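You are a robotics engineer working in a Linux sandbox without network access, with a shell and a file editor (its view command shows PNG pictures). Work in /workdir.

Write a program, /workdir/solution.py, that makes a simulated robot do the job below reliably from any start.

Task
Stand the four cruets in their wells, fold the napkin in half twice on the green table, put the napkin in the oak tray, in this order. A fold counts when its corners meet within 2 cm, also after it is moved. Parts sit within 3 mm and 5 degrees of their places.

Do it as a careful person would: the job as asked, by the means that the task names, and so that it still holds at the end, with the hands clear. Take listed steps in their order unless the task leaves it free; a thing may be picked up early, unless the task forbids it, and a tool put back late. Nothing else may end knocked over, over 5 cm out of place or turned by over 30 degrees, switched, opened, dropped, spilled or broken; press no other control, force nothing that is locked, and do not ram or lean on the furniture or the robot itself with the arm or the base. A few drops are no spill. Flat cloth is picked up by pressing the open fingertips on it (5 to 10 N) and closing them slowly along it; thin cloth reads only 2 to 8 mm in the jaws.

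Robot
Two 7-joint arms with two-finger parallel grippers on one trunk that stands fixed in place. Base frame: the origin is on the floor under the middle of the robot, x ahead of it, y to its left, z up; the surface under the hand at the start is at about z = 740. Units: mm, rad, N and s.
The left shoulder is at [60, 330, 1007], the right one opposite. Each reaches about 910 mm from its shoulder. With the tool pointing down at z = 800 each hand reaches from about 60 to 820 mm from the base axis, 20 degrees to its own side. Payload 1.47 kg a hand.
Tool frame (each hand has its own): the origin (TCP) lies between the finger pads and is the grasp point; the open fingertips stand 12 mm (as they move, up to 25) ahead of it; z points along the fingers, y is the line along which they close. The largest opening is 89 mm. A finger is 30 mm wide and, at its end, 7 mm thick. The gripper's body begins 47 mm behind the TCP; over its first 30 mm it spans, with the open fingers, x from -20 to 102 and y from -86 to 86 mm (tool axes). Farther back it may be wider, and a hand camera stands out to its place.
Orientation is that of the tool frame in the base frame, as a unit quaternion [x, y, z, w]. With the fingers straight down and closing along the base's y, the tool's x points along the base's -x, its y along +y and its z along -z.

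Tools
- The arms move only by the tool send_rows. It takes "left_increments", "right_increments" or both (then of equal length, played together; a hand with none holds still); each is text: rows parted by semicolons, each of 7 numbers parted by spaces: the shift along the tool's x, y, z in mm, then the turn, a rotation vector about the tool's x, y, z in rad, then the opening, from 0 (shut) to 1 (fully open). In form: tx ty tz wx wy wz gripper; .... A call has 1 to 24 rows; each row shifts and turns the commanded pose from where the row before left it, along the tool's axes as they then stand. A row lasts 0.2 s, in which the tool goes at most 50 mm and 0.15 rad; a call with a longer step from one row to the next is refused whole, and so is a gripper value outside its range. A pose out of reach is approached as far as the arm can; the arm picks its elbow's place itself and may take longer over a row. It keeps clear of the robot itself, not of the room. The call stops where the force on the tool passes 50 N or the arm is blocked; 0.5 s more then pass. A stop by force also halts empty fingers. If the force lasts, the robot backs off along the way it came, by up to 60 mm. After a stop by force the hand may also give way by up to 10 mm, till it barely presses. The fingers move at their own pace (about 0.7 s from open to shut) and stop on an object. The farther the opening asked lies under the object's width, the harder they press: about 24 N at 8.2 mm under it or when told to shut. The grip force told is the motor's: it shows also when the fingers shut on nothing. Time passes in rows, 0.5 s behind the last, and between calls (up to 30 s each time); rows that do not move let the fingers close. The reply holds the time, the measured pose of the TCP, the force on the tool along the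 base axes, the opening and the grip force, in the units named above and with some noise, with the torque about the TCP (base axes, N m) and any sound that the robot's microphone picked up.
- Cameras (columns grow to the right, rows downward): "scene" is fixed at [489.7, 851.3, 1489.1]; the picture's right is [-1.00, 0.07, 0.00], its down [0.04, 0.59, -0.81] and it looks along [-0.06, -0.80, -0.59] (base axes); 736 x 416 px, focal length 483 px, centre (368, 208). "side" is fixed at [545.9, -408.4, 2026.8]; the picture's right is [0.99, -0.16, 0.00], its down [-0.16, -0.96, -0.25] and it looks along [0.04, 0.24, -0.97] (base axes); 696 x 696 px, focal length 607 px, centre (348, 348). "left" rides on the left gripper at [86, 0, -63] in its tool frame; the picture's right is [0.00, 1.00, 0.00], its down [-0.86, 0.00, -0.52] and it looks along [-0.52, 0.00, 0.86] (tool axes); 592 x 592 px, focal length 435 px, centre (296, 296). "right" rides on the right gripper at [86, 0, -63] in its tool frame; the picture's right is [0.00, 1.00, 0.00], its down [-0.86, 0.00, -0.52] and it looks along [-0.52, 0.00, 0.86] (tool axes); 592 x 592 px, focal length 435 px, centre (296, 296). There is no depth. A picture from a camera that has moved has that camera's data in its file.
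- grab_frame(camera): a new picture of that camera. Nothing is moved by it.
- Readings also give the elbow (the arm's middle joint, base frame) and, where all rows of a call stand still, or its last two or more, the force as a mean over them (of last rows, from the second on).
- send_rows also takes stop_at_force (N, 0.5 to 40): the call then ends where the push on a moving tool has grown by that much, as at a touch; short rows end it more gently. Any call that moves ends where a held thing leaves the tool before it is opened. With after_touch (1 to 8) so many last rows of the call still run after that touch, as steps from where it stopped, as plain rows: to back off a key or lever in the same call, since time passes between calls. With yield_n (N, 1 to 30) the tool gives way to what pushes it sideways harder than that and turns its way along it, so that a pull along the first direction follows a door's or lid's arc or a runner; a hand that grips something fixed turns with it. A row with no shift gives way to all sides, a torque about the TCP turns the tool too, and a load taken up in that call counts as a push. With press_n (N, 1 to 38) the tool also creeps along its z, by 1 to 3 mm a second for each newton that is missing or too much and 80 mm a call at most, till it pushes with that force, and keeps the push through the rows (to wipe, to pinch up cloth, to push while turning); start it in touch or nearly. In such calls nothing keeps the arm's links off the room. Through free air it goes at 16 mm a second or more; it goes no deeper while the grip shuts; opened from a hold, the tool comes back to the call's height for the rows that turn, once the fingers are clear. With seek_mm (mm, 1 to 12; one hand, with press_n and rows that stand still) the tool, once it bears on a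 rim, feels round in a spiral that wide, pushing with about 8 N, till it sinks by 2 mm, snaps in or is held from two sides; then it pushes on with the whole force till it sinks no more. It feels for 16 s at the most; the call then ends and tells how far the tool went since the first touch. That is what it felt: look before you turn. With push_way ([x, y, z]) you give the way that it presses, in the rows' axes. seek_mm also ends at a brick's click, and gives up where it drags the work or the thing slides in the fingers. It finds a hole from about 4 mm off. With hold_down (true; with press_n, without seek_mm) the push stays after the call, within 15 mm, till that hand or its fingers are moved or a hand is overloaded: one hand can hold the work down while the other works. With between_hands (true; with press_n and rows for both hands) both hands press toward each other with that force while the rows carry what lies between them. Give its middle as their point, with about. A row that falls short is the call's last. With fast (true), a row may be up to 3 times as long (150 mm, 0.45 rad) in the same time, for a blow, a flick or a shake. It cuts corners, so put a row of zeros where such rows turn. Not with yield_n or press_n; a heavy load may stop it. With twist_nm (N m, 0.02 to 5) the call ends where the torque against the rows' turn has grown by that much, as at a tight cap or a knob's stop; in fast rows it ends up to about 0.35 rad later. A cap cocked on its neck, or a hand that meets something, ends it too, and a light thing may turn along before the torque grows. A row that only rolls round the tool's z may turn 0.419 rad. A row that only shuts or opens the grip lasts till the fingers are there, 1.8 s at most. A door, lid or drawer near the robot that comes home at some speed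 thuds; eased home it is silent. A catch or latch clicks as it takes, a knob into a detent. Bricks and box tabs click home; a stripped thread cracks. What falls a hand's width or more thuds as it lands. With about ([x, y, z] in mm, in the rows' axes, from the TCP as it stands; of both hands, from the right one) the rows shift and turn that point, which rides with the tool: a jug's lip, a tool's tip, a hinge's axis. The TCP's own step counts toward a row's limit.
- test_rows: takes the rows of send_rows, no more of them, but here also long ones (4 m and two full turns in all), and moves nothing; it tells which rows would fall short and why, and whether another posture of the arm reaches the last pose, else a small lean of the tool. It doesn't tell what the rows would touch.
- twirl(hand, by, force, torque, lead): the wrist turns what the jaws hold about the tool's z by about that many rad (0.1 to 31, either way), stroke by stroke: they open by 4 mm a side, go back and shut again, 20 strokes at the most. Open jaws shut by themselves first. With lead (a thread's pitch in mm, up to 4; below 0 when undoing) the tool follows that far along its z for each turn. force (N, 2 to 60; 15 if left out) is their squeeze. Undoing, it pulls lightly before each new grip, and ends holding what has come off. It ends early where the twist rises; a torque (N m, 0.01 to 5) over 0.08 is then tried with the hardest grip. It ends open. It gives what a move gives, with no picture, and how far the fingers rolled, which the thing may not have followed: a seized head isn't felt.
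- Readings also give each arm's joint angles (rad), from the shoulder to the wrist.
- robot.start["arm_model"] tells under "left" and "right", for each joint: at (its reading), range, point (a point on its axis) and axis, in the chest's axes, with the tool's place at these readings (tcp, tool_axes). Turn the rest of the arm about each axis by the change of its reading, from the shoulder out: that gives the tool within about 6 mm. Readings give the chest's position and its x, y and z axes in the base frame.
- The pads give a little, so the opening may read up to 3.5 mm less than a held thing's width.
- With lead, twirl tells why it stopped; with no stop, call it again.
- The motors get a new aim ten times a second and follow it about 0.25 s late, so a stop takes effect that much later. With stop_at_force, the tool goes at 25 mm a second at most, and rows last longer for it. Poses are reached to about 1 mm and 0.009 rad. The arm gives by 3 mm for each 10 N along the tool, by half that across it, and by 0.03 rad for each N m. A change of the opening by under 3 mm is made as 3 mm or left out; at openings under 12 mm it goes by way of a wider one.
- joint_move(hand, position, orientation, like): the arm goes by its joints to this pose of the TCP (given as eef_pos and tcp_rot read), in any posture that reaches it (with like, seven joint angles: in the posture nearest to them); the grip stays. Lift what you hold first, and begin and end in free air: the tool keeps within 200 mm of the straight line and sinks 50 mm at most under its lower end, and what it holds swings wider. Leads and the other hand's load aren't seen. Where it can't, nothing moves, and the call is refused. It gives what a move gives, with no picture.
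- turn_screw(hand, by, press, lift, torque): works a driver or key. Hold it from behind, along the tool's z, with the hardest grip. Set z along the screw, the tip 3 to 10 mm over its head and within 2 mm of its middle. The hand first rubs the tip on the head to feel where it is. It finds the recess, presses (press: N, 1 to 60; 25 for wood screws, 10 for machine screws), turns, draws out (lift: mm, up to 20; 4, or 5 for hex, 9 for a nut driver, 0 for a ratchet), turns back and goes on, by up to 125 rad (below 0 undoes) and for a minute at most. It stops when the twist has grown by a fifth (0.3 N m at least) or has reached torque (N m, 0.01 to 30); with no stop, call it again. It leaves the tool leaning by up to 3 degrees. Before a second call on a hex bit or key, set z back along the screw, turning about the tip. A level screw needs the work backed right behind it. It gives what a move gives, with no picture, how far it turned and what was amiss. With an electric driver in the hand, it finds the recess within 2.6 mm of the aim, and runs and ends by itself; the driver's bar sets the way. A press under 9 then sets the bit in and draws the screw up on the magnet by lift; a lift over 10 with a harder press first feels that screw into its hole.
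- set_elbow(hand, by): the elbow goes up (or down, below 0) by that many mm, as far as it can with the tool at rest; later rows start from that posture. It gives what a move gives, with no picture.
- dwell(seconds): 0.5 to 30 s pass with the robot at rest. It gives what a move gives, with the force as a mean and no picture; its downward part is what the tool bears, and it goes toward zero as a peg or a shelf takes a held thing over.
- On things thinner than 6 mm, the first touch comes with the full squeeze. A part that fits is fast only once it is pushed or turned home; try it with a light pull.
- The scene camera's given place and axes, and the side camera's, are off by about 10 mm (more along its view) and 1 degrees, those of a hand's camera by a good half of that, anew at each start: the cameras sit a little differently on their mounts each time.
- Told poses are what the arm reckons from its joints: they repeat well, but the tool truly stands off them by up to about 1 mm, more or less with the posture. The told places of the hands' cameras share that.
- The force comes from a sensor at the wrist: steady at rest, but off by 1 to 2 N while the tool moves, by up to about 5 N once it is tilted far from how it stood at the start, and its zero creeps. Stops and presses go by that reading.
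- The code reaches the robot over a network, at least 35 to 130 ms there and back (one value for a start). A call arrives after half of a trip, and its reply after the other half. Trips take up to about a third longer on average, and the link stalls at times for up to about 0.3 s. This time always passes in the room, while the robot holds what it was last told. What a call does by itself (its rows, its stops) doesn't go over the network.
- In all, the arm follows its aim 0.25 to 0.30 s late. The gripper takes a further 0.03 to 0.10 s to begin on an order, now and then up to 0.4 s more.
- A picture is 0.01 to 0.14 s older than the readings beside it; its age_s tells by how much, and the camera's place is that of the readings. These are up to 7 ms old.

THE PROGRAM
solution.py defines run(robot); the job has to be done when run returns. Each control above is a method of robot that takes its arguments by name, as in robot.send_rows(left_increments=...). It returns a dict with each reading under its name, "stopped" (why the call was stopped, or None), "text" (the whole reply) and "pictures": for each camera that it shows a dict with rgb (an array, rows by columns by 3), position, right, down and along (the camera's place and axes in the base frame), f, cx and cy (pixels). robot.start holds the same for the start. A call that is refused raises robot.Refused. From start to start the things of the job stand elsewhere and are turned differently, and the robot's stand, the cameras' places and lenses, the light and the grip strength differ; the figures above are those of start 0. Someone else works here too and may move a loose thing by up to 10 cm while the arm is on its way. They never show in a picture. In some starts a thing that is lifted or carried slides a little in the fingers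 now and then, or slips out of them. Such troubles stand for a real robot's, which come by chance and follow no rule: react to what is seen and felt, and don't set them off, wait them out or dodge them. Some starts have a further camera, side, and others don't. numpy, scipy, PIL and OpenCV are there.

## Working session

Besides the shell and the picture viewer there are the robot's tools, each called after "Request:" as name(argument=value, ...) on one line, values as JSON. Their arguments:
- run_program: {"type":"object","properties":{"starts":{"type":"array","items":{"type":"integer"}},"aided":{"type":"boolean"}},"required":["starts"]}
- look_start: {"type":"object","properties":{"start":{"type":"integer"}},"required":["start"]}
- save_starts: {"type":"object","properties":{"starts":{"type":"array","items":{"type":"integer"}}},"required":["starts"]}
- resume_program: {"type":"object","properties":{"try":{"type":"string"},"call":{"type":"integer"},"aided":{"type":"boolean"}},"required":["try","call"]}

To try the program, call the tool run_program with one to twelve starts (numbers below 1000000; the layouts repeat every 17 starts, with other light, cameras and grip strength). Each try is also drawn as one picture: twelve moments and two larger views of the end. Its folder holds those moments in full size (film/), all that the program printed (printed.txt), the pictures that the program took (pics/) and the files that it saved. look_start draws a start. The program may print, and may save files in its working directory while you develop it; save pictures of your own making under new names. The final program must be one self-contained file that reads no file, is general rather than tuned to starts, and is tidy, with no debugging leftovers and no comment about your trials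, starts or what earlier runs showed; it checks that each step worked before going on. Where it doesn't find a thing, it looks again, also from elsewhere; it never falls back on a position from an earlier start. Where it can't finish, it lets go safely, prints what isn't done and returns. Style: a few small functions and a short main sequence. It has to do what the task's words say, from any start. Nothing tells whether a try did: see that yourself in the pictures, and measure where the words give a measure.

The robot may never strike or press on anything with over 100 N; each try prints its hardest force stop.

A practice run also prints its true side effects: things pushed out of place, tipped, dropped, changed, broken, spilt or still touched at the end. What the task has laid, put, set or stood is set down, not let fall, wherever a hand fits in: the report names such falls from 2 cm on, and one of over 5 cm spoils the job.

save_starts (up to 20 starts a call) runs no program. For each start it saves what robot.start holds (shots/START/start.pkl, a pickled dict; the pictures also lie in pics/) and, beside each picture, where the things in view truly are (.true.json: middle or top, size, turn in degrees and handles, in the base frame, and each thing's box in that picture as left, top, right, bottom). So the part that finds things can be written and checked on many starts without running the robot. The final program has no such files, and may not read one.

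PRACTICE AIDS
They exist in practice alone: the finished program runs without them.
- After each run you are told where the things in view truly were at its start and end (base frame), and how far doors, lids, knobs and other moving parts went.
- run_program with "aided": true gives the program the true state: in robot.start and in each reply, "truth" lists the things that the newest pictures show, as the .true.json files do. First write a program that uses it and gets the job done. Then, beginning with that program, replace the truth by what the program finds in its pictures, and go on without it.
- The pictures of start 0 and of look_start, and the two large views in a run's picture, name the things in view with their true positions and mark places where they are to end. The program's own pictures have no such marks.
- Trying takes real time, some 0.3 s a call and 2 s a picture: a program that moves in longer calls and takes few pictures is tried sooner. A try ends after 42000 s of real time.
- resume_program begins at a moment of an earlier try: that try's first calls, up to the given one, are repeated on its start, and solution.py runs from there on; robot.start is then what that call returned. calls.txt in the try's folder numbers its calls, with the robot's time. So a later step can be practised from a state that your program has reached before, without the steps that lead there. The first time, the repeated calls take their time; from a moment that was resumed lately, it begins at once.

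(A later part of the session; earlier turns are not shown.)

Request:
run_program(starts=[3213,3214,3215,3217,3219,3223,3226,3228], aided=true)

```text
start 3213: the program ran to its end; ended at 135 s after 81 calls; force stops 0; side effects: tt salt is still touched; picture: runs/021_start3213/film.png
truly, at the start (base frame, mm): salt shaker middle [670.0, 241.0, 771.0], turned 95.0 degrees; pepper shaker middle [401.0, 217.0, 773.0], turned 11.0 degrees; vinegar cruet middle [487.0, 240.0, 785.0], turned -128.0 degrees; oil cruet middle [587.0, 194.0, 785.0], turned 138.0 degrees; napkin middle [531.0, -85.0, 741.0], its own corners [[723.0, -226.0, 741.0], [671.0, 106.0, 741.0], [339.0, 54.0, 741.0], [387.0, -273.0, 741.0]], 100% lying open; green table top [695.0, -133.0, 740.0], turned 90.0 degrees; oak tray top [474.0, -430.0, 748.0], turned 90.0 degrees; oak tray middle [510.0, -430.0, 752.0], turned -90.0 degrees
truly, at the end (base frame, mm): salt shaker middle [493.0, -80.0, 895.0], turned -105.0 degrees; pepper shaker middle [401.0, 217.0, 773.0], turned 11.0 degrees; vinegar cruet middle [487.0, 240.0, 785.0], turned -128.0 degrees; oil cruet middle [587.0, 194.0, 785.0], turned 138.0 degrees; napkin middle [530.0, -84.0, 741.0], its own corners [[723.0, -226.0, 741.0], [669.0, 108.0, 741.0], [339.0, 54.0, 741.0], [387.0, -273.0, 741.0]], 100% lying open; green table top [695.0, -133.0, 740.0], turned 90.0 degrees; oak tray top [474.0, -430.0, 748.0], turned 90.0 degrees; oak tray middle [510.0, -430.0, 752.0], turned -90.0 degrees

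start 3214: the program ran to its end; ended at 132 s after 78 calls; force stops 0; side effects: tt salt is still touched; picture: runs/021_start3214/film.png
truly, at the start (base frame, mm): salt shaker middle [371.0, 152.0, 771.0], turned -142.0 degrees; pepper shaker middle [664.0, 115.0, 773.0], turned 132.0 degrees; vinegar cruet middle [674.0, 187.0, 785.0], turned 78.0 degrees; oil cruet middle [439.0, 161.0, 785.0], turned 8.0 degrees; napkin middle [467.0, -134.0, 741.0], its own corners [[650.0, -287.0, 741.0], [619.0, 48.0, 741.0], [284.0, 17.0, 741.0], [312.0, -313.0, 741.0]], 100% lying open; green table top [645.0, -183.0, 740.0], turned 90.0 degrees; oak tray top [424.0, -480.0, 748.0], turned 90.0 degrees; oak tray middle [460.0, -480.0, 752.0], turned -90.0 degrees
truly, at the end (base frame, mm): salt shaker middle [494.0, -120.0, 896.0], turned 80.0 degrees; pepper shaker middle [664.0, 115.0, 773.0], turned 132.0 degrees; vinegar cruet middle [674.0, 187.0, 785.0], turned 78.0 degrees; oil cruet middle [439.0, 161.0, 785.0], turned 8.0 degrees; napkin middle [467.0, -134.0, 741.0], its own corners [[650.0, -287.0, 741.0], [619.0, 48.0, 741.0], [284.0, 17.0, 741.0], [312.0, -313.0, 741.0]], 100% lying open; green table top [645.0, -183.0, 740.0], turned 90.0 degrees; oak tray top [424.0, -480.0, 748.0], turned 90.0 degrees; oak tray middle [460.0, -480.0, 752.0], turned -90.0 degrees

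start 3215: the program ran to its end; ended at 583 s after 367 calls; force stops 0; side effects: none; picture: runs/021_start3215/film.png
truly, at the start (base frame, mm): salt shaker middle [296.0, 328.0, 771.0], turned -48.0 degrees; pepper shaker middle [296.0, 390.0, 773.0], turned -177.0 degrees; vinegar cruet middle [480.0, 376.0, 785.0], turned 64.0 degrees; oil cruet middle [706.0, 302.0, 785.0], turned 84.0 degrees; napkin middle [445.0, 82.0, 741.0], its own corners [[636.0, -60.0, 741.0], [586.0, 273.0, 741.0], [254.0, 222.0, 741.0], [300.0, -105.0, 741.0]], 100% lying open; green table top [595.0, 17.0, 740.0], turned 90.0 degrees; oak tray top [374.0, -280.0, 748.0], turned 90.0 degrees; oak tray middle [410.0, -280.0, 752.0], turned -90.0 degrees; tray leaflet middle [816.0, -183.0, 873.0], turned -99.0 degrees
truly, at the end (base frame, mm): salt shaker middle [529.0, -181.0, 779.0], turned 35.0 degrees; pepper shaker middle [530.0, -236.0, 781.0], turned 13.0 degrees; vinegar cruet middle [530.0, -296.0, 793.0], turned -78.0 degrees; oil cruet middle [530.0, -365.0, 793.0], turned -77.0 degrees; napkin middle [445.0, 83.0, 741.0], its own corners [[635.0, -59.0, 741.0], [586.0, 273.0, 741.0], [254.0, 223.0, 741.0], [302.0, -107.0, 741.0]], 100% lying open; green table top [595.0, 17.0, 740.0], turned 90.0 degrees; oak tray top [374.0, -279.0, 748.0], turned 90.0 degrees; oak tray middle [410.0, -279.0, 752.0], turned -90.0 degrees; tray leaflet middle [816.0, -183.0, 873.0], turned -99.0 degrees

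start 3217: the program ran to its end; ended at 618 s after 380 calls; force stops 0; side effects: none; picture: runs/021_start3217/film.png
truly, at the start (base frame, mm): salt shaker middle [575.0, 254.0, 771.0], turned 114.0 degrees; pepper shaker middle [456.0, 369.0, 773.0], turned 58.0 degrees; vinegar cruet middle [427.0, 229.0, 785.0], turned -125.0 degrees; oil cruet middle [605.0, 356.0, 785.0], turned -62.0 degrees; napkin middle [563.0, 6.0, 741.0], its own corners [[766.0, -120.0, 741.0], [689.0, 205.0, 741.0], [362.0, 130.0, 741.0], [435.0, -193.0, 741.0]], 100% lying open; green table top [745.0, -33.0, 740.0], turned 90.0 degrees; oak tray top [524.0, -330.0, 748.0], turned 90.0 degrees; oak tray middle [560.0, -330.0, 752.0], turned -90.0 degrees
truly, at the end (base frame, mm): salt shaker middle [681.0, -233.0, 779.0], turned 173.0 degrees; pepper shaker middle [680.0, -289.0, 781.0], turned -98.0 degrees; vinegar cruet middle [681.0, -349.0, 793.0], turned -30.0 degrees; oil cruet middle [681.0, -416.0, 793.0], turned -10.0 degrees; napkin middle [563.0, 12.0, 741.0], its own corners [[764.0, -115.0, 741.0], [689.0, 210.0, 741.0], [361.0, 137.0, 741.0], [437.0, -188.0, 741.0]], 100% lying open; green table top [745.0, -33.0, 740.0], turned 90.0 degrees; oak tray top [524.0, -330.0, 748.0], turned 90.0 degrees; oak tray middle [560.0, -330.0, 752.0], turned -90.0 degrees; tray leaflet middle [968.0, -187.0, 873.0], turned -73.0 degrees

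start 3219: the program ran to its end; ended at 653 s after 396 calls; force stops 0; side effects: none; picture: runs/021_start3219/film.png
truly, at the start (base frame, mm): salt shaker middle [663.0, 227.0, 771.0], turned 57.0 degrees; pepper shaker middle [487.0, 255.0, 773.0], turned 172.0 degrees; vinegar cruet middle [361.0, 366.0, 785.0], turned -7.0 degrees; oil cruet middle [251.0, 401.0, 785.0], turned -129.0 degrees; napkin middle [408.0, 55.0, 741.0], its own corners [[592.0, -96.0, 741.0], [558.0, 238.0, 741.0], [224.0, 204.0, 741.0], [254.0, -125.0, 741.0]], 100% lying open; green table top [595.0, -33.0, 740.0], turned 90.0 degrees; oak tray top [374.0, -330.0, 748.0], turned 90.0 degrees; oak tray middle [410.0, -330.0, 752.0], turned -90.0 degrees
truly, at the end (base frame, mm): salt shaker middle [529.0, -232.0, 779.0], turned -62.0 degrees; pepper shaker middle [529.0, -288.0, 781.0], turned -3.0 degrees; vinegar cruet middle [530.0, -348.0, 793.0], turned 60.0 degrees; oil cruet middle [499.0, 21.0, 786.0], turned 34.0 degrees; napkin middle [408.0, 55.0, 740.0], its own corners [[592.0, -96.0, 741.0], [559.0, 239.0, 741.0], [224.0, 204.0, 741.0], [255.0, -126.0, 741.0]], 100% lying open; green table top [595.0, -33.0, 740.0], turned 90.0 degrees; oak tray top [374.0, -330.0, 748.0], turned 90.0 degrees; oak tray middle [410.0, -330.0, 752.0], turned -90.0 degrees

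start 3223: the program ran to its end; ended at 122 s after 77 calls; force stops 0; side effects: tt salt is still touched; picture: runs/021_start3223/film.png
truly, at the start (base frame, mm): salt shaker middle [468.0, 98.0, 772.0], turned -145.0 degrees; pepper shaker middle [372.0, 79.0, 774.0], turned -16.0 degrees; vinegar cruet middle [440.0, 207.0, 785.0], turned 92.0 degrees; oil cruet middle [516.0, 232.0, 785.0], turned -21.0 degrees; napkin middle [410.0, -77.0, 742.0], its own corners [[610.0, -204.0, 741.0], [540.0, 114.0, 741.0], [213.0, 50.0, 741.0], [278.0, -273.0, 741.0]], 98% lying open; green table top [595.0, -183.0, 740.0], turned 90.0 degrees; oak tray top [374.0, -480.0, 748.0], turned 90.0 degrees; oak tray middle [410.0, -480.0, 752.0], turned -90.0 degrees
truly, at the end (base frame, mm): salt shaker middle [497.0, -120.0, 895.0], turned -60.0 degrees; pepper shaker middle [372.0, 79.0, 774.0], turned -16.0 degrees; vinegar cruet middle [440.0, 207.0, 785.0], turned 92.0 degrees; oil cruet middle [516.0, 232.0, 785.0], turned -21.0 degrees; napkin middle [411.0, -78.0, 741.0], its own corners [[611.0, -204.0, 741.0], [536.0, 117.0, 741.0], [213.0, 50.0, 741.0], [280.0, -274.0, 741.0]], 98% lying open; green table top [595.0, -183.0, 740.0], turned 90.0 degrees; oak tray top [374.0, -480.0, 748.0], turned 90.0 degrees; oak tray middle [410.0, -480.0, 752.0], turned -90.0 degrees; tray leaflet middle [811.0, -372.0, 873.0], turned -99.0 degrees

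start 3226: the program ran to its end; ended at 641 s after 385 calls; force stops 0; side effects: none; picture: runs/021_start3226/film.png
truly, at the start (base frame, mm): salt shaker middle [390.0, 163.0, 771.0], turned -85.0 degrees; pepper shaker middle [387.0, 339.0, 773.0], turned -53.0 degrees; vinegar cruet middle [342.0, 250.0, 785.0], turned -61.0 degrees; oil cruet middle [699.0, 331.0, 785.0], turned 25.0 degrees; napkin middle [417.0, -29.0, 741.0], its own corners [[605.0, -175.0, 741.0], [562.0, 158.0, 741.0], [229.0, 115.0, 741.0], [268.0, -213.0, 741.0]], 100% lying open; green table top [595.0, -83.0, 740.0], turned 90.0 degrees; oak tray top [374.0, -380.0, 748.0], turned 90.0 degrees; oak tray middle [410.0, -380.0, 752.0], turned -90.0 degrees; tray leaflet middle [771.0, -316.0, 873.0], turned -97.0 degrees
truly, at the end (base frame, mm): salt shaker middle [531.0, -282.0, 779.0], turned -38.0 degrees; pepper shaker middle [531.0, -338.0, 781.0], turned 55.0 degrees; vinegar cruet middle [531.0, -399.0, 793.0], turned -55.0 degrees; oil cruet middle [530.0, -467.0, 793.0], turned -146.0 degrees; napkin middle [417.0, -29.0, 741.0], its own corners [[605.0, -175.0, 741.0], [562.0, 159.0, 741.0], [229.0, 115.0, 741.0], [270.0, -216.0, 741.0]], 100% lying open; green table top [595.0, -83.0, 740.0], turned 90.0 degrees; oak tray top [374.0, -380.0, 748.0], turned 90.0 degrees; oak tray middle [410.0, -380.0, 752.0], turned -90.0 degrees; tray leaflet middle [771.0, -316.0, 873.0], turned -97.0 degrees

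start 3228: the program ran to its end; ended at 136 s after 77 calls; force stops 0; side effects: tt salt is still touched; picture: runs/021_start3228/film.png
truly, at the start (base frame, mm): salt shaker middle [736.0, 235.0, 771.0], turned -85.0 degrees; pepper shaker middle [496.0, 252.0, 773.0], turned -148.0 degrees; vinegar cruet middle [276.0, 271.0, 785.0], turned 28.0 degrees; oil cruet middle [433.0, 206.0, 785.0], turned -1.0 degrees; napkin middle [419.0, -33.0, 741.0], its own corners [[617.0, -167.0, 741.0], [552.0, 164.0, 741.0], [223.0, 98.0, 741.0], [283.0, -227.0, 741.0]], 100% lying open; green table top [595.0, -83.0, 740.0], turned 90.0 degrees; oak tray top [374.0, -380.0, 748.0], turned 90.0 degrees; oak tray middle [410.0, -380.0, 752.0], turned -90.0 degrees; tray leaflet middle [796.0, -339.0, 873.0], turned -75.0 degrees
truly, at the end (base frame, mm): salt shaker middle [496.0, -42.0, 897.0], turned 91.0 degrees; pepper shaker middle [496.0, 252.0, 773.0], turned -148.0 degrees; vinegar cruet middle [276.0, 271.0, 785.0], turned 28.0 degrees; oil cruet middle [433.0, 206.0, 785.0], turned -1.0 degrees; napkin middle [419.0, -33.0, 741.0], its own corners [[617.0, -167.0, 741.0], [552.0, 164.0, 741.0], [223.0, 98.0, 741.0], [283.0, -227.0, 741.0]], 100% lying open; green table top [595.0, -83.0, 740.0], turned 90.0 degrees; oak tray top [374.0, -380.0, 748.0], turned 90.0 degrees; oak tray middle [410.0, -380.0, 752.0], turned -90.0 degrees; tray leaflet middle [796.0, -339.0, 873.0], turned -75.0 degrees
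```

```bash
cd /workdir; for s in 3213 3228; do echo == $s; tail -22 runs/021_start$s/log.txt | cut -c1-420; done; echo == 3219; tail -40 runs/021_start3219/log.txt | cut -c1-330
```

```text
== 3213
  File "solution.py", line 1146, in g
    try: r=f(*a,**k)
           ~^^^^^^^^
  File "solution.py", line 688, in put_fallen
    kept = not (bot.swing(hand, at(point, ALOFT), rot, tuck_for(hand, point)) or bot.go(hand, point + UP * 25, rot))
                ~~~~~~~~~^^^^^^^^^^^^^^^^^^^^^^^^^^^^^^^^^^^^^^^^^^^^^^^^^^^^
  File "solution.py", line 192, in swing
    stopped = self.call("joint_move", hand=hand, position=point.tolist(),
                        orientation=turned.as_quat().tolist(), like=like.tolist())
  File "solution.py", line 1118, in _logged
    try: st=_call(self,tool,**args)
            ~~~~~^^^^^^^^^^^^^^^^^^
  File "solution.py", line 112, in call
    reply = getattr(self.robot, tool)(**args)
           ~~~~~~~~~~~~^^
Refused: it found no way there; nothing moved

END real 414 t 135.1 TRUE pairs 339 334 all 475 top 751 [[723, -226], [669, 108], [339, 54], [387, -274]]
== 3228
  File "solution.py", line 1146, in g
    try: r=f(*a,**k)
           ~^^^^^^^^
  File "solution.py", line 688, in put_fallen
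    kept = not (bot.swing(hand, at(point, ALOFT), rot, tuck_for(hand, point)) or bot.go(hand, point + UP * 25, rot))
                ~~~~~~~~~^^^^^^^^^^^^^^^^^^^^^^^^^^^^^^^^^^^^^^^^^^^^^^^^^^^^
  File "solution.py", line 192, in swing
    stopped = self.call("joint_move", hand=hand, position=point.tolist(),
                        orientation=turned.as_quat().tolist(), like=like.tolist())
  File "solution.py", line 1118, in _logged
    try: st=_call(self,tool,**args)
            ~~~~~^^^^^^^^^^^^^^^^^^
  File "solution.py", line 112, in call
    reply = getattr(self.robot, tool)(**args)
           ~~~~~~~~~~~~^^
Refused: it found no way there; nothing moved

END real 403 t 135.4 TRUE pairs 339 336 all 475 top 751 [[617, -167], [552, 164], [223, 98], [283, -227]]
== 3219
258 t405 take_fallen right True 40.3 [1.082, 0.993, -1.061, 1.065, 0.932, 1.993, 0.223]
268 t420 put_fallen right True [490.  20. 776.]
276 t433 spot_fallen vin None [503.   20.  740.8] 0
279 t438 approach vin right True [502.6  18.4 740. ] [503.   20.  740.8] 0
285 t445 take vin right [ 0.  -0.1 49.9] 40.3 [-0.2 -0.9]
287 t446 secure True
290 t448 secure True
297 t458 sink True hold [ 0.  -0.1 48.6] z 1.1 xy [0.3 0.3] el [195.0, -217.2, 1246.9]
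300 t460 stands_in vin
300 t460 insert vin True [  0.    1.  -16.2] 0
304 t465 approach oil left True [253.1 400.2 740. ] [251.  401.  739.8] 0
310 t472 take oil left [-0.3  1.6 50.3] 47.3 [ 2.  -0.7]
TOPPLED oil cruet
324 t501 spot_fallen oil (array([349.9, 162.8, 764. ]), np.int64(203)) [308.  146.  718.8] 90
329 t514 take_fallen right True 46.8 [1.641, 0.347, -0.632, 1.824, 0.236, 1.047, 0.517]
334 t525 put_fallen right True [490.  20. 773.]
340 t538 take_fallen right True 47.3 [1.087, 0.995, -1.075, 1.077, 0.948, 1.991, 0.216]
350 t554 put_fallen right True [490.  20. 776.]
358 t566 spot_fallen oil None [499.   21.  740.8] 0
362 t578 spot_fallen oil None [499.   21.  740.8] 0
370 t593 spot_fallen oil None [499.   21.  740.8] 0
375 t606 spot_fallen oil None [499.   21.  740.8] 0
381 t622 spot_fallen oil None [499.   21.  740.8] 0
389 t640 spot_fallen oil None [499.   21.  740.8] 0
396 t653 spot_fallen oil None [499.   21.  740.8] 0
Traceback (most recent call last):
  File "solution.py", line 1170, in run
    try: _run(robot)
         ~~~~^^^^^^^
  File "solution.py", line 1192, in _run
    find_cruet(bot,scene,c,place); stand_cruet(bot,scene,c)
    ~~~~~~~~~~^^^^^^^^^^^^^^^^^^^
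  File "solution.py", line 1146, in g
    try: r=f(*a,**k)
           ~^^^^^^^^
  File "solution.py", line 725, in find_cruet
    raise Failed(f"the {cruet.name} is not to be seen standing anywhere")
<run_path>.Failed: the oil cruet is not to be seen standing anywhere

END real 2097 t 653.2 TRUE pairs 338 337 all 475 top 745 [[592, -96], [559, 239], [224, 204], [255, -126]]
```

```bash
cd /workdir; for s in 3215 3217 3226; do echo == $s; grep -E "fallen|TOPP|  #|False|None|insert" runs/021_start$s/log.txt | cut -c1-200; done
```

```text
== 3215
TOPPLED salt shaker
53 t76 spot_fallen sal (array([447.6, 313.7, 754. ]), np.int64(97)) [444. 346. 723.] 90
59 t90 take_fallen left True 27.6 [-0.019, -0.223, -0.031, 2.433, -0.012, 0.93, -1.491]
65 t100 put_fallen left True [490.  20. 773.]
74 t116 take_fallen right True 27.6 [1.086, 0.991, -1.068, 1.073, 0.935, 1.99, 0.213]
84 t131 put_fallen right True [490.  20. 776.]
92 t144 spot_fallen sal None [509.  20. 741.] 0
116 t170 insert sal True [  0.   1. -16.] 0
TOPPLED pepper shaker
142 t213 spot_fallen pep (array([464. , 213.8, 757. ]), np.int64(196)) [433. 206. 724.] 90
147 t227 take_fallen right True 33.2 [1.293, 0.74, -0.522, 1.216, 0.36, 1.276, 0.504]
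153 t239 put_fallen right True [490.  20. 773.]
159 t252 take_fallen right True 33.6 [1.093, 1.004, -1.093, 1.072, 0.958, 2.0, 0.215]
169 t267 put_fallen right True [490.  20. 776.]
177 t279 spot_fallen pep None [507.  20. 741.] 0
201 t307 insert pep True [  0.   0. -16.] 0
TOPPLED vinegar cruet
224 t346 spot_fallen vin (array([375.8, 243.9, 760.5]), np.int64(210)) [337.  222.  715.8] 90
229 t360 take_fallen right True 40.4 [1.478, 0.634, -0.536, 1.393, 0.332, 1.208, 0.386]
234 t371 put_fallen right True [490.  20. 773.]
240 t384 take_fallen right True 40.0 [1.087, 1.0, -1.075, 1.07, 0.946, 1.993, 0.218]
250 t399 put_fallen right True [490.  20. 776.]
258 t411 spot_fallen vin None [503.   20.  740.8] 0
283 t441 insert vin True [  0.    2.  -16.2] 0
TOPPLED oil cruet
309 t487 spot_fallen oil (array([411.4, 189.5, 764. ]), np.int64(163)) [368.  203.  718.8] 90
314 t502 take_fallen right True 46.8 [1.464, 0.623, -0.593, 1.429, 0.354, 1.201, 1.131]
319 t514 put_fallen right True [490.  20. 773.]
325 t527 take_fallen right True 47.2 [1.087, 0.997, -1.077, 1.068, 0.941, 1.993, 0.218]
335 t543 put_fallen right True [490.  20. 776.]
343 t555 spot_fallen oil None [500.   20.  740.8] 0
367 t583 insert oil True [  0.    1.  -16.2] 0
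== 3217
TOPPLED salt shaker
56 t83 spot_fallen sal (array([630.7, 123.5, 754. ]), np.int64(187)) [600. 121. 723.] 90
61 t94 take_fallen left True 27.1 [0.358, 0.394, 0.021, 1.674, -0.005, 1.075, 0.503]
66 t107 put_fallen left True [490.   0. 773.]
75 t122 take_fallen right True 27.6 [1.105, 0.96, -1.079, 1.152, 0.899, 1.967, 0.171]
85 t139 put_fallen right True [490.   0. 776.]
93 t151 spot_fallen sal None [509.   1. 741.] 0
118 t179 insert sal True [  1.   0. -16.] 0
TOPPLED pepper shaker
141 t222 spot_fallen pep (array([546.4, 130.8, 757. ]), np.int64(524)) [515. 139. 724.] 90
146 t236 take_fallen right True 33.1 [1.145, 0.757, -0.548, 1.199, 0.384, 1.285, 0.89]
152 t249 put_fallen right True [490.   0. 773.]
158 t261 take_fallen right True 33.1 [1.107, 0.96, -1.08, 1.154, 0.901, 1.969, 0.169]
168 t277 put_fallen right True [490.   0. 776.]
176 t291 spot_fallen pep None [506.   1. 741.] 0
201 t322 insert pep True [  0.  -1. -16.] 0
TOPPLED vinegar cruet
223 t358 spot_fallen vin (array([610.3, -52.5, 760.5]), np.int64(260)) [603.  -98.  715.8] 90
228 t373 take_fallen right True 40.5 [1.103, 0.663, -0.922, 1.536, 0.55, 1.225, -1.312]
233 t382 put_fallen right True [490.  20. 773.]
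239 t395 take_fallen right True 40.5 [1.087, 1.004, -1.082, 1.068, 0.949, 1.997, 0.215]
249 t412 put_fallen right True [490.  20. 776.]
257 t425 spot_fallen vin None [503.   21.  740.8] 0
282 t455 insert vin True [  1.    0.  -16.2] 0
286 t461 approach oil left False None [548.  362.  739.8] 0
291 t470 spot_fallen oil None [533.  363.  739.8] 0
TOPPLED oil cruet
314 t513 spot_fallen oil (array([465.6, 263.9, 764. ]), np.int64(197)) [422.  249.  718.8] 90
322 t532 take_fallen left True 46.7 [0.187, -0.241, 0.016, 2.452, 0.009, 0.929, 0.504]
328 t543 put_fallen left True [490.  20. 773.]
337 t559 take_fallen right True 47.1 [1.082, 1.0, -1.075, 1.066, 0.948, 1.998, 0.215]
347 t575 put_fallen right True [490.  20. 776.]
355 t587 spot_fallen oil None [500.   21.  740.8] 0
380 t618 insert oil True [  1.    1.  -16.2] 0
== 3226
  # 47 71.8 [] ['the right forearm leant on something, up to 38 N', 'hardest press of base, trunk or arm so far: 35 N', 'stopped in row 6 (right hand): the arm was blocked (forearm on something outsid
  # 48 73.2 [] ['hardest press of base, trunk or arm so far: 35 N'] 
  # 49 75.0 [] ['hardest press of base, trunk or arm so far: 35 N'] 
  # 50 76.4 [] ['hardest press of base, trunk or arm so far: 35 N'] 
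  # 51 77.8 [] ['hardest press of base, trunk or arm so far: 35 N'] 
TOPPLED salt shaker
  # 52 79.6 ['look_around'] ['hardest press of base, trunk or arm so far: 35 N'] 
  # 53 81.2 ['look_around'] ['hardest press of base, trunk or arm so far: 35 N'] 
  # 54 84.0 ['look_around'] ['hardest press of base, trunk or arm so far: 35 N'] 
  # 55 85.7 ['look_around'] ['hardest press of base, trunk or arm so far: 35 N'] 
  # 57 88.5 ['look_around'] ['hardest press of base, trunk or arm so far: 35 N'] 
  # 58 91.2 ['look_around'] ['hardest press of base, trunk or arm so far: 35 N'] 
59 t91 spot_fallen sal (array([ 423. , -166.4,  754. ]), np.int64(256)) [ 416. -197.  723.] 90
  # 60 97.3 ['take_fallen:sal'] ['hardest press of base, trunk or arm so far: 35 N'] 
  # 61 98.5 ['take_fallen:sal'] ['hardest press of base, trunk or arm so far: 35 N'] 
  # 62 102.0 ['take_fallen:sal'] ['hardest press of base, trunk or arm so far: 35 N'] 
  # 63 103.6 ['take_fallen:sal'] ['hardest press of base, trunk or arm so far: 35 N'] 
  # 64 105.0 ['take_fallen:sal'] ['hardest press of base, trunk or arm so far: 35 N', 'stopped in row 5 (right hand): the held thing left the tool; the commanded pose is now the measured one'] ST=stop
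64 t105 take_fallen right False 0.0 [2.372, 0.478, -2.08, 2.457, 0.508, 0.99, -1.388]
  # 65 107.5 ['look_around'] ['hardest press of base, trunk or arm so far: 35 N'] 
  # 66 110.0 ['look_around'] ['hardest press of base, trunk or arm so far: 35 N'] 
  # 68 114.7 ['look_around'] ['hardest press of base, trunk or arm so far: 35 N'] 
69 t115 spot_fallen sal (array([ 431.8, -150.3,  754. ]), np.int64(253)) [ 421. -180.  723.] 90
  # 70 118.0 ['take_fallen:sal'] ['hardest press of base, trunk or arm so far: 35 N'] 
  # 71 119.3 ['take_fallen:sal'] ['hardest press of base, trunk or arm so far: 35 N'] 
  # 72 120.6 ['take_fallen:sal'] ['hardest press of base, trunk or arm so far: 35 N'] 
  # 73 124.0 ['take_fallen:sal'] ['hardest press of base, trunk or arm so far: 35 N'] 
  # 74 125.4 ['take_fallen:sal'] ['hardest press of base, trunk or arm so far: 35 N'] 
  # 75 127.0 ['take_fallen:sal'] ['hardest press of base, trunk or arm so far: 35 N'] 
75 t127 take_fallen right True 27.6 [2.304, 0.499, -2.007, 2.386, 0.524, 1.051, -1.312]
  # 76 128.8 ['put_fallen:sal'] ['hardest press of base, trunk or arm so far: 35 N'] 
  # 77 130.4 ['put_fallen:sal'] ['hardest press of base, trunk or arm so far: 35 N'] 
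  # 78 131.8 ['put_fallen:sal'] ['hardest press of base, trunk or arm so far: 35 N'] 
  # 79 134.2 ['put_fallen:sal'] ['hardest press of base, trunk or arm so far: 35 N'] ST=stopped in row 9 (right hand): the force on the tool changed
  # 80 135.6 ['put_fallen:sal'] ['hardest press of base, trunk or arm so far: 35 N'] 
  # 81 137.4 ['put_fallen:sal'] ['hardest press of base, trunk or arm so far: 35 N'] 
81 t137 put_fallen right True [490. -20. 773.]
  # 82 139.9 ['take_fallen:sal'] ['hardest press of base, trunk or arm so far: 35 N'] 
  # 83 142.2 ['take_fallen:sal'] ['hardest press of base, trunk or arm so far: 35 N'] 
  # 84 143.4 ['take_fallen:sal'] ['hardest press of base, trunk or arm so far: 35 N'] 
  # 85 146.8 ['take_fallen:sal'] ['hardest press of base, trunk or arm so far: 35 N'] 
  # 86 148.2 ['take_fallen:sal'] ['hardest press of base, trunk or arm so far: 35 N'] 
  # 87 149.8 ['take_fallen:sal'] ['hardest press of base, trunk or arm so far: 35 N'] 
87 t150 take_fallen right True 27.6 [1.107, 0.911, -1.054, 1.227, 0.841, 1.932, 0.14]
  # 88 151.6 ['put_fallen:sal'] ['hardest press of base, trunk or arm so far: 35 N'] 
  # 89 152.6 ['put_fallen:sal'] ['hardest press of base, trunk or arm so far: 35 N'] 
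  # 90 153.6 ['put_fallen:sal'] ['hardest press of base, trunk or arm so far: 35 N'] 
  # 91 155.1 ['put_fallen:sal'] ['hardest press of base, trunk or arm so far: 35 N'] 
  # 92 158.1 ['put_fallen:sal'] ['hardest press of base, trunk or arm so far: 35 N'] 
  # 93 160.4 ['put_fallen:sal'] ['hardest press of base, trunk or arm so far: 35 N'] 
  # 94 162.8 ['put_fallen:sal'] ['hardest press of base, trunk or arm so far: 35 N'] ST=stopped in row 9 (right hand): the force on the tool changed
  # 95 164.2 ['put_fallen:sal'] ['hardest press of base, trunk or arm so far: 35 N'] 
  # 96 165.6 ['put_fallen:sal'] ['hardest press of base, trunk or arm so far: 35 N'] 
96 t166 put_fallen right True [490. -20. 776.]
  # 97 168.7 ['look_around'] ['hardest press of base, trunk or arm so far: 35 N'] 
  # 98 169.8 ['look_around'] ['hardest press of base, trunk or arm so far: 35 N'] 
  # 99 171.1 ['look_around'] ['hardest press of base, trunk or arm so far: 35 N'] 
  # 100 172.1 ['look_around'] ['hardest press of base, trunk or arm so far: 35 N'] 
  # 102 176.8 ['look_around'] ['hardest press of base, trunk or arm so far: 35 N'] 
103 t177 spot_fallen sal None [512. -20. 741.] 0
  # 104 180.7 ['approach:sal'] ['hardest press of base, trunk or arm so far: 35 N'] 
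  # 105 181.9 ['approach:sal'] ['hardest press of base, trunk or arm so far: 35 N'] 
  # 106 183.0 ['approach:sal'] ['hardest press of base, trunk or arm so far: 35 N'] 
  # 108 183.9 ['take:sal'] ['hardest press of base, trunk or arm so far: 35 N'] 
  # 109 187.1 ['take:sal'] ['hardest press of base, trunk or arm so far: 35 N'] 
  # 111 188.1 ['take:sal'] ['hardest press of base, trunk or arm so far: 35 N'] 
  # 112 189.9 ['take:sal'] ['hardest press of base, trunk or arm so far: 35 N'] 
  # 114 190.8 ['carry:sal'] ['hardest press of base, trunk or arm so far: 35 N'] 
  # 116 191.7 ['carry:sal'] ['hardest press of base, trunk or arm so far: 35 N'] 
  # 117 193.1 ['carry:sal'] ['hardest press of base, trunk or arm so far: 35 N'] 
  # 119 194.6 ['seat:sal'] ['hardest press of base, trunk or arm so far: 35 N'] 
  # 120 195.8 ['seat:sal'] ['hardest press of base, trunk or arm so far: 35 N'] 
  # 121 197.4 ['seat:sal'] ['hardest press of base, trunk or arm so far: 35 N'] 
  # 123 198.8 ['sink'] ['hardest press of base, trunk or arm so far: 35 N'] 
  # 124 199.6 ['sink'] ['hardest press of base, trunk or arm so far: 35 N'] 
  # 125 202.8 ['sink'] ['hardest press of base, trunk or arm so far: 35 N'] ST=stopped in row 13 (right hand): the force on the tool change
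  # 126 203.8 ['insert:sal'] ['hardest press of base, trunk or arm so far: 35 N'] 
  # 127 205.2 ['insert:sal'] ['hardest press of base, trunk or arm so far: 35 N'] 
128 t205 insert sal True [  1.   1. -16.] 0
  # 129 207.4 ['approach:pep'] ['hardest press of base, trunk or arm so far: 35 N'] 
  # 130 209.7 ['approach:pep'] ['hardest press of base, trunk or arm so far: 35 N'] 
  # 131 210.7 ['approach:pep'] ['hardest press of base, trunk or arm so far: 35 N'] 
  # 133 211.7 ['take:pep'] ['hardest press of base, trunk or arm so far: 35 N'] 
  # 134 214.9 ['take:pep'] ['hardest press of base, trunk or arm so far: 35 N'] 
  # 136 215.8 ['take:pep'] ['hardest press of base, trunk or arm so far: 35 N'] 
  # 137 217.3 ['take:pep'] ['hardest press of base, trunk or arm so far: 35 N'] 
  # 139 218.8 [] ['hardest press of base, trunk or arm so far: 35 N'] 
  # 140 221.8 [] ['hardest press of base, trunk or arm so far: 35 N'] 
  # 141 223.8 [] ['hardest press of base, trunk or arm so far: 35 N'] 
  # 142 225.2 [] ['hardest press of base, trunk or arm so far: 35 N'] 
  # 143 227.1 [] ['hardest press of base, trunk or arm so far: 35 N'] 
  # 144 228.5 [] ['hardest press of base, trunk or arm so far: 35 N'] 
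  # 145 230.5 [] ['hardest press of base, trunk or arm so far: 35 N'] 
TOPPLED pepper shaker
  # 146 233.1 ['look_around'] ['hardest press of base, trunk or arm so far: 35 N'] 
  # 147 236.6 ['look_around'] ['hardest press of base, trunk or arm so far: 35 N'] 
  # 148 239.4 ['look_around'] ['hardest press of base, trunk or arm so far: 35 N'] 
  # 149 242.0 ['look_around'] ['hardest press of base, trunk or arm so far: 35 N'] 
  # 151 247.2 ['look_around'] ['hardest press of base, trunk or arm so far: 35 N'] 
152 t247 spot_fallen pep (array([507.9,  83.7, 757. ]), np.int64(187)) [475.  81. 724.] 90
  # 153 253.5 ['take_fallen:pep'] ['hardest press of base, trunk or arm so far: 35 N'] 
  # 154 254.7 ['take_fallen:pep'] ['hardest press of base, trunk or arm so far: 35 N'] 
  # 155 258.1 ['take_fallen:pep'] ['hardest press of base, trunk or arm so far: 35 N'] 
  # 156 259.5 ['take_fallen:pep'] ['hardest press of base, trunk or arm so far: 35 N'] 
  # 157 261.1 ['take_fallen:pep'] ['hardest press of base, trunk or arm so far: 35 N'] 
157 t261 take_fallen right True 34.0 [1.278, 0.483, -0.609, 1.639, 0.304, 1.115, 0.464]
  # 158 265.5 ['put_fallen:pep'] ['hardest press of base, trunk or arm so far: 35 N'] 
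  # 159 266.9 ['put_fallen:pep'] ['hardest press of base, trunk or arm so far: 35 N'] 
  # 160 269.3 ['put_fallen:pep'] ['hardest press of base, trunk or arm so far: 35 N'] ST=stopped in row 9 (right hand): the force on the tool changed
  # 161 270.7 ['put_fallen:pep'] ['hardest press of base, trunk or arm so far: 35 N'] 
  # 162 272.3 ['put_fallen:pep'] ['hardest press of base, trunk or arm so far: 35 N'] 
162 t272 put_fallen right True [490. -20. 773.]
  # 163 274.9 ['take_fallen:pep'] ['hardest press of base, trunk or arm so far: 35 N'] 
  # 164 277.2 ['take_fallen:pep'] ['hardest press of base, trunk or arm so far: 35 N'] 
  # 165 278.4 ['take_fallen:pep'] ['hardest press of base, trunk or arm so far: 35 N'] 
  # 166 281.8 ['take_fallen:pep'] ['hardest press of base, trunk or arm so far: 35 N'] 
  # 167 283.2 ['take_fallen:pep'] ['hardest press of base, trunk or arm so far: 35 N'] 
  # 168 285.0 ['take_fallen:pep'] ['hardest press of base, trunk or arm so far: 35 N'] 
168 t285 take_fallen right True 33.2 [1.107, 0.908, -1.054, 1.23, 0.841, 1.929, 0.134]
  # 169 286.8 ['put_fallen:pep'] ['hardest press of base, trunk or arm so far: 35 N'] 
  # 170 287.8 ['put_fallen:pep'] ['hardest press of base, trunk or arm so far: 35 N'] 
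  # 171 288.8 ['put_fallen:pep'] ['hardest press of base, trunk or arm so far: 35 N'] 
  # 172 290.3 ['put_fallen:pep'] ['hardest press of base, trunk or arm so far: 35 N'] 
  # 173 293.2 ['put_fallen:pep'] ['hardest press of base, trunk or arm so far: 35 N'] 
  # 174 295.6 ['put_fallen:pep'] ['hardest press of base, trunk or arm so far: 35 N'] 
  # 175 297.9 ['put_fallen:pep'] ['hardest press of base, trunk or arm so far: 35 N'] ST=stopped in row 9 (right hand): the force on the tool changed
  # 176 299.3 ['put_fallen:pep'] ['hardest press of base, trunk or arm so far: 35 N'] 
  # 177 301.1 ['put_fallen:pep'] ['hardest press of base, trunk or arm so far: 35 N'] 
177 t301 put_fallen right True [490. -20. 776.]
  # 178 303.5 ['look_around'] ['hardest press of base, trunk or arm so far: 35 N'] 
< truncated lines 200-210 >
...['hardest press of base, trunk or arm so far: 35 N'] 
  # 193 324.2 ['take:pep'] ['hardest press of base, trunk or arm so far: 35 N'] 
  # 195 325.2 ['carry:pep'] ['hardest press of base, trunk or arm so far: 35 N'] 
  # 197 326.2 ['carry:pep'] ['hardest press of base, trunk or arm so far: 35 N'] 
  # 198 327.6 ['carry:pep'] ['hardest press of base, trunk or arm so far: 35 N'] 
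  # 200 328.9 ['seat:pep'] ['hardest press of base, trunk or arm so far: 35 N'] 
  # 201 329.9 ['seat:pep'] ['hardest press of base, trunk or arm so far: 35 N'] 
  # 202 331.9 ['seat:pep'] ['hardest press of base, trunk or arm so far: 35 N'] 
  # 204 333.3 ['sink'] ['hardest press of base, trunk or arm so far: 35 N'] 
  # 205 334.1 ['sink'] ['hardest press of base, trunk or arm so far: 35 N'] 
  # 206 337.3 ['sink'] ['hardest press of base, trunk or arm so far: 35 N'] ST=stopped in row 13 (right hand): the force on the tool change
  # 207 338.3 ['insert:pep'] ['hardest press of base, trunk or arm so far: 35 N'] 
  # 208 339.8 ['insert:pep'] ['hardest press of base, trunk or arm so far: 35 N'] 
209 t340 insert pep True [  1.   0. -16.] 0
  # 210 341.8 ['approach:vin'] ['hardest press of base, trunk or arm so far: 35 N'] 
  # 211 344.4 ['approach:vin'] ['hardest press of base, trunk or arm so far: 35 N'] 
  # 212 346.3 ['approach:vin'] ['hardest press of base, trunk or arm so far: 35 N'] 
  # 214 347.3 ['take:vin'] ['hardest press of base, trunk or arm so far: 35 N'] 
  # 215 350.4 ['take:vin'] ['hardest press of base, trunk or arm so far: 35 N'] 
  # 217 351.4 ['take:vin'] ['hardest press of base, trunk or arm so far: 35 N'] 
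  # 218 353.4 ['take:vin'] ['hardest press of base, trunk or arm so far: 35 N'] 
  # 220 354.9 [] ['hardest press of base, trunk or arm so far: 35 N', 'stopped in row 4 (right hand): the held thing left the tool; the commanded pose is now the measured one'] ST=stopped in row 4 (ri
  # 221 358.1 [] ['hardest press of base, trunk or arm so far: 35 N'] 
  # 222 360.3 [] ['the right forearm leant on something, up to 24 N', 'hardest press of base, trunk or arm so far: 35 N', 'stopped in row 5 (right hand): the arm was blocked (forearm on something outs
  # 223 361.8 [] ['hardest press of base, trunk or arm so far: 35 N'] 
  # 224 363.8 [] ['hardest press of base, trunk or arm so far: 35 N'] 
  # 225 365.3 [] ['hardest press of base, trunk or arm so far: 35 N'] 
  # 226 366.5 [] ['hardest press of base, trunk or arm so far: 35 N'] 
TOPPLED vinegar cruet
  # 227 368.5 ['look_around'] ['hardest press of base, trunk or arm so far: 35 N'] 
  # 228 371.3 ['look_around'] ['hardest press of base, trunk or arm so far: 35 N'] 
  # 229 373.1 ['look_around'] ['hardest press of base, trunk or arm so far: 35 N'] 
  # 231 375.9 ['look_around'] ['hardest press of base, trunk or arm so far: 35 N'] 
  # 232 378.6 ['look_around'] ['hardest press of base, trunk or arm so far: 35 N'] 
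233 t379 spot_fallen vin None [404.  259.  715.8] 90
  # 234 384.8 ['look_around'] ['hardest press of base, trunk or arm so far: 35 N'] 
  # 235 386.1 ['look_around'] ['hardest press of base, trunk or arm so far: 35 N'] 
  # 236 387.6 ['look_around'] ['hardest press of base, trunk or arm so far: 35 N'] 
  # 237 389.8 ['look_around'] ['hardest press of base, trunk or arm so far: 35 N'] 
  # 239 393.4 ['look_around'] ['hardest press of base, trunk or arm so far: 35 N'] 
  # 240 396.1 ['look_around'] ['hardest press of base, trunk or arm so far: 35 N'] 
241 t396 spot_fallen vin (array([356.5, 251.8, 760.5]), np.int64(10)) [404.  259.  715.8] 90
  # 242 403.6 ['take_fallen:vin'] ['hardest press of base, trunk or arm so far: 35 N'] 
  # 243 405.9 ['take_fallen:vin'] ['hardest press of base, trunk or arm so far: 35 N'] 
  # 244 407.7 ['take_fallen:vin'] ['hardest press of base, trunk or arm so far: 35 N'] 
  # 245 409.4 ['take_fallen:vin'] ['hardest press of base, trunk or arm so far: 35 N'] 
  # 246 411.4 ['take_fallen:vin'] ['hardest press of base, trunk or arm so far: 35 N'] 
  # 247 414.9 ['take_fallen:vin'] ['hardest press of base, trunk or arm so far: 35 N'] 
  # 248 416.8 ['take_fallen:vin'] ['hardest press of base, trunk or arm so far: 35 N'] 
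  # 249 418.7 ['take_fallen:vin'] ['hardest press of base, trunk or arm so far: 35 N'] 
249 t419 take_fallen right True 40.8 [1.372, 0.885, -0.611, 1.0, 0.468, 1.379, 0.684]
  # 250 420.1 ['put_fallen:vin'] ['hardest press of base, trunk or arm so far: 35 N'] 
  # 251 421.9 ['put_fallen:vin'] ['hardest press of base, trunk or arm so far: 35 N'] 
  # 252 424.1 ['put_fallen:vin'] ['hardest press of base, trunk or arm so far: 35 N'] 
  # 253 426.4 ['put_fallen:vin'] ['hardest press of base, trunk or arm so far: 35 N'] ST=stopped in row 9 (right hand): the force on the tool changed
  # 254 427.9 ['put_fallen:vin'] ['hardest press of base, trunk or arm so far: 35 N'] 
  # 255 430.3 ['put_fallen:vin'] ['hardest press of base, trunk or arm so far: 35 N'] 
255 t430 put_fallen right True [490.  20. 773.]
  # 256 431.5 ['take_fallen:vin'] ['hardest press of base, trunk or arm so far: 35 N'] 
  # 257 433.2 ['take_fallen:vin'] ['hardest press of base, trunk or arm so far: 35 N'] 
  # 258 434.4 ['take_fallen:vin'] ['hardest press of base, trunk or arm so far: 35 N'] 
  # 259 437.9 ['take_fallen:vin'] ['hardest press of base, trunk or arm so far: 35 N'] 
  # 260 439.8 ['take_fallen:vin'] ['hardest press of base, trunk or arm so far: 35 N'] 
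  # 261 441.6 ['take_fallen:vin'] ['hardest press of base, trunk or arm so far: 35 N'] 
261 t442 take_fallen right True 40.8 [1.08, 0.993, -1.063, 1.068, 0.939, 1.991, 0.223]
  # 262 443.2 ['put_fallen:vin'] ['hardest press of base, trunk or arm so far: 35 N'] 
  # 263 444.6 ['put_fallen:vin'] ['hardest press of base, trunk or arm so far: 35 N'] 
  # 264 445.6 ['put_fallen:vin'] ['hardest press of base, trunk or arm so far: 35 N'] 
  # 265 447.0 ['put_fallen:vin'] ['hardest press of base, trunk or arm so far: 35 N'] 
  # 266 448.1 ['put_fallen:vin'] ['hardest press of base, trunk or arm so far: 35 N'] 
  # 267 450.8 ['put_fallen:vin'] ['hardest press of base, trunk or arm so far: 35 N'] 
  # 268 453.0 ['put_fallen:vin'] ['hardest press of base, trunk or arm so far: 35 N'] 
  # 269 455.4 ['put_fallen:vin'] ['hardest press of base, trunk or arm so far: 35 N'] ST=stopped in row 9 (right hand): the force on the tool changed
  # 270 456.8 ['put_fallen:vin'] ['hardest press of base, trunk or arm so far: 35 N'] 
  # 271 458.5 ['put_fallen:vin'] ['hardest press of base, trunk or arm so far: 35 N'] 
271 t458 put_fallen right True [490.  20. 776.]
  # 272 462.0 ['look_around'] ['hardest press of base, trunk or arm so far: 35 N'] 
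  # 273 463.1 ['look_around'] ['hardest press of base, trunk or arm so far: 35 N'] 
  # 274 464.8 ['look_around'] ['hardest press of base, trunk or arm so far: 35 N'] 
  # 275 465.8 ['look_around'] ['hardest press of base, trunk or arm so far: 35 N'] 
  # 276 466.9 ['look_around'] ['hardest press of base, trunk or arm so far: 35 N'] 
  # 278 471.7 ['look_around'] ['hardest press of base, trunk or arm so far: 35 N'] 
279 t472 spot_fallen vin None [504.   20.  740.8] 0
  # 280 475.8 ['approach:vin'] ['hardest press of base, trunk or arm so far: 35 N'] 
  # 281 476.8 ['approach:vin'] ['hardest press of base, trunk or arm so far: 35 N'] 
  # 283 477.8 ['take:vin'] ['hardest press of base, trunk or arm so far: 35 N'] 
  # 284 481.2 ['take:vin'] ['hardest press of base, trunk or arm so far: 35 N'] 
  # 286 482.1 ['take:vin'] ['hardest press of base, trunk or arm so far: 35 N'] 
  # 287 484.1 ['take:vin'] ['hardest press of base, trunk or arm so far: 35 N'] 
  # 289 485.0 ['carry:vin'] ['hardest press of base, trunk or arm so far: 35 N'] 
  # 291 486.0 ['carry:vin'] ['hardest press of base, trunk or arm so far: 35 N'] 
  # 292 487.6 ['carry:vin'] ['hardest press of base, trunk or arm so far: 35 N'] 
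  # 294 488.9 ['seat:vin'] ['hardest press of base, trunk or arm so far: 35 N'] 
  # 295 490.1 ['seat:vin'] ['hardest press of base, trunk or arm so far: 35 N'] 
  # 296 492.3 ['seat:vin'] ['hardest press of base, trunk or arm so far: 35 N'] 
  # 298 493.9 ['sink'] ['hardest press of base, trunk or arm so far: 35 N'] 
  # 299 494.7 ['sink'] ['hardest press of base, trunk or arm so far: 35 N'] 
  # 300 497.7 ['sink'] ['hardest press of base, trunk or arm so far: 35 N'] ST=stopped in row 12 (right hand): the force on the tool change
  # 301 498.7 ['insert:vin'] ['hardest press of base, trunk or arm so far: 35 N'] 
  # 302 500.2 ['insert:vin'] ['hardest press of base, trunk or arm so far: 35 N'] 
303 t500 insert vin True [  1.    0.  -16.2] 0
  # 304 502.5 ['approach:oil'] ['hardest press of base, trunk or arm so far: 35 N'] 
  # 305 504.6 ['approach:oil'] ['hardest press of base, trunk or arm so far: 35 N'] 
  # 306 505.6 ['approach:oil'] ['hardest press of base, trunk or arm so far: 35 N'] 
  # 308 506.6 ['take:oil'] ['hardest press of base, trunk or arm so far: 35 N'] 
  # 309 509.8 ['take:oil'] ['hardest press of base, trunk or arm so far: 35 N'] 
  # 311 510.8 ['take:oil'] ['hardest press of base, trunk or arm so far: 35 N'] 
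  # 312 512.8 ['take:oil'] ['hardest press of base, trunk or arm so far: 35 N'] 
  # 314 514.5 [] ['hardest press of base, trunk or arm so far: 35 N'] 
  # 315 517.1 [] ['hardest press of base, trunk or arm so far: 35 N'] 
  # 316 519.1 [] ['hardest press of base, trunk or arm so far: 35 N'] 
  # 317 520.5 [] ['hardest press of base, trunk or arm so far: 35 N'] 
  # 318 522.3 [] ['hardest press of base, trunk or arm so far: 35 N'] 
  # 319 523.7 [] ['hardest press of base, trunk or arm so far: 35 N'] 
  # 320 525.8 [] ['hardest press of base, trunk or arm so far: 35 N'] 
TOPPLED oil cruet
  # 321 528.1 ['look_around'] ['hardest press of base, trunk or arm so far: 35 N'] 
  # 322 530.5 ['look_around'] ['hardest press of base, trunk or arm so far: 35 N'] 
  # 323 533.3 ['look_around'] ['hardest press of base, trunk or arm so far: 35 N'] 
  # 324 536.2 ['look_around'] ['hardest press of base, trunk or arm so far: 35 N'] 
  # 326 541.2 ['look_around'] ['hardest press of base, trunk or arm so far: 35 N'] 
327 t541 spot_fallen oil (array([491.9,  93.9, 764. ]), np.int64(173)) [446.  100.  718.8] 90
  # 328 547.4 ['take_fallen:oil'] ['hardest press of base, trunk or arm so far: 35 N'] 
  # 329 548.8 ['take_fallen:oil'] ['hardest press of base, trunk or arm so far: 35 N'] 
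  # 330 552.2 ['take_fallen:oil'] ['hardest press of base, trunk or arm so far: 35 N'] 
  # 331 554.1 ['take_fallen:oil'] ['hardest press of base, trunk or arm so far: 35 N'] 
  # 332 555.8 ['take_fallen:oil'] ['hardest press of base, trunk or arm so far: 35 N'] 
332 t556 take_fallen right True 46.8 [1.269, 0.482, -0.545, 1.621, 0.267, 1.119, 0.777]
  # 333 560.5 ['put_fallen:oil'] ['hardest press of base, trunk or arm so far: 35 N'] 
  # 334 562.0 ['put_fallen:oil'] ['hardest press of base, trunk or arm so far: 35 N'] 
  # 335 564.1 ['put_fallen:oil'] ['hardest press of base, trunk or arm so far: 35 N'] ST=stopped in row 7 (right hand): the force on the tool changed
  # 336 565.5 ['put_fallen:oil'] ['hardest press of base, trunk or arm so far: 35 N'] 
  # 337 566.9 ['put_fallen:oil'] ['hardest press of base, trunk or arm so far: 35 N'] 
337 t567 put_fallen right True [490.  20. 773.]
  # 338 569.5 ['take_fallen:oil'] ['hardest press of base, trunk or arm so far: 35 N'] 
  # 339 572.0 ['take_fallen:oil'] ['hardest press of base, trunk or arm so far: 35 N'] 
  # 340 573.2 ['take_fallen:oil'] ['hardest press of base, trunk or arm so far: 35 N'] 
  # 341 576.6 ['take_fallen:oil'] ['hardest press of base, trunk or arm so far: 35 N'] 
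  # 342 578.6 ['take_fallen:oil'] ['hardest press of base, trunk or arm so far: 35 N'] 
  # 343 580.2 ['take_fallen:oil'] ['hardest press of base, trunk or arm so far: 35 N'] 
343 t580 take_fallen right True 47.2 [1.087, 1.009, -1.093, 1.061, 0.962, 2.002, 0.216]
  # 344 581.8 ['put_fallen:oil'] ['hardest press of base, trunk or arm so far: 35 N'] 
  # 345 583.2 ['put_fallen:oil'] ['hardest press of base, trunk or arm so far: 35 N'] 
  # 346 584.2 ['put_fallen:oil'] ['hardest press of base, trunk or arm so far: 35 N'] 
  # 347 585.8 ['put_fallen:oil'] ['hardest press of base, trunk or arm so far: 35 N'] 
  # 348 586.9 ['put_fallen:oil'] ['hardest press of base, trunk or arm so far: 35 N'] 
  # 349 589.5 ['put_fallen:oil'] ['hardest press of base, trunk or arm so far: 35 N'] 
  # 350 591.8 ['put_fallen:oil'] ['hardest press of base, trunk or arm so far: 35 N'] 
  # 351 594.1 ['put_fallen:oil'] ['hardest press of base, trunk or arm so far: 35 N'] ST=stopped in row 9 (right hand): the force on the tool changed
  # 352 595.5 ['put_fallen:oil'] ['hardest press of base, trunk or arm so far: 35 N'] 
  # 353 597.0 ['put_fallen:oil'] ['hardest press of base, trunk or arm so far: 35 N'] 
353 t597 put_fallen right True [490.  20. 776.]
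  # 354 600.4 ['look_around'] ['hardest press of base, trunk or arm so far: 35 N'] 
  # 355 601.7 ['look_around'] ['hardest press of base, trunk or arm so far: 35 N'] 
  # 356 603.3 ['look_around'] ['hardest press of base, trunk or arm so far: 35 N'] 
  # 357 604.3 ['look_around'] ['hardest press of base, trunk or arm so far: 35 N'] 
  # 358 605.4 ['look_around'] ['hardest press of base, trunk or arm so far: 35 N'] 
  # 360 610.2 ['look_around'] ['hardest press of base, trunk or arm so far: 35 N'] 
361 t610 spot_fallen oil None [500.   21.  740.8] 0
  # 362 614.5 ['approach:oil'] ['hardest press of base, trunk or arm so far: 35 N'] 
  # 363 615.5 ['approach:oil'] ['hardest press of base, trunk or arm so far: 35 N'] 
  # 365 616.5 ['take:oil'] ['hardest press of base, trunk or arm so far: 35 N'] 
  # 366 619.7 ['take:oil'] ['hardest press of base, trunk or arm so far: 35 N'] 
  # 368 620.7 ['take:oil'] ['hardest press of base, trunk or arm so far: 35 N'] 
  # 369 622.9 ['take:oil'] ['hardest press of base, trunk or arm so far: 35 N'] 
  # 371 623.8 ['carry:oil'] ['hardest press of base, trunk or arm so far: 35 N'] 
  # 373 624.7 ['carry:oil'] ['hardest press of base, trunk or arm so far: 35 N'] 
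  # 374 626.4 ['carry:oil'] ['hardest press of base, trunk or arm so far: 35 N'] 
  # 376 627.7 ['seat:oil'] ['hardest press of base, trunk or arm so far: 35 N'] 
  # 377 628.9 ['seat:oil'] ['hardest press of base, trunk or arm so far: 35 N'] 
  # 378 632.3 ['seat:oil'] ['hardest press of base, trunk or arm so far: 35 N'] 
  # 380 633.7 ['sink'] ['hardest press of base, trunk or arm so far: 35 N'] 
  # 381 635.3 ['sink'] ['hardest press of base, trunk or arm so far: 35 N'] 
  # 382 638.2 ['sink'] ['hardest press of base, trunk or arm so far: 35 N'] ST=stopped in row 12 (right hand): the force on the tool change
  # 383 639.3 ['insert:oil'] ['hardest press of base, trunk or arm so far: 35 N'] 
  # 384 640.7 ['insert:oil'] ['hardest press of base, trunk or arm so far: 35 N'] 
385 t641 insert oil True [  0.    0.  -16.2] 0
```

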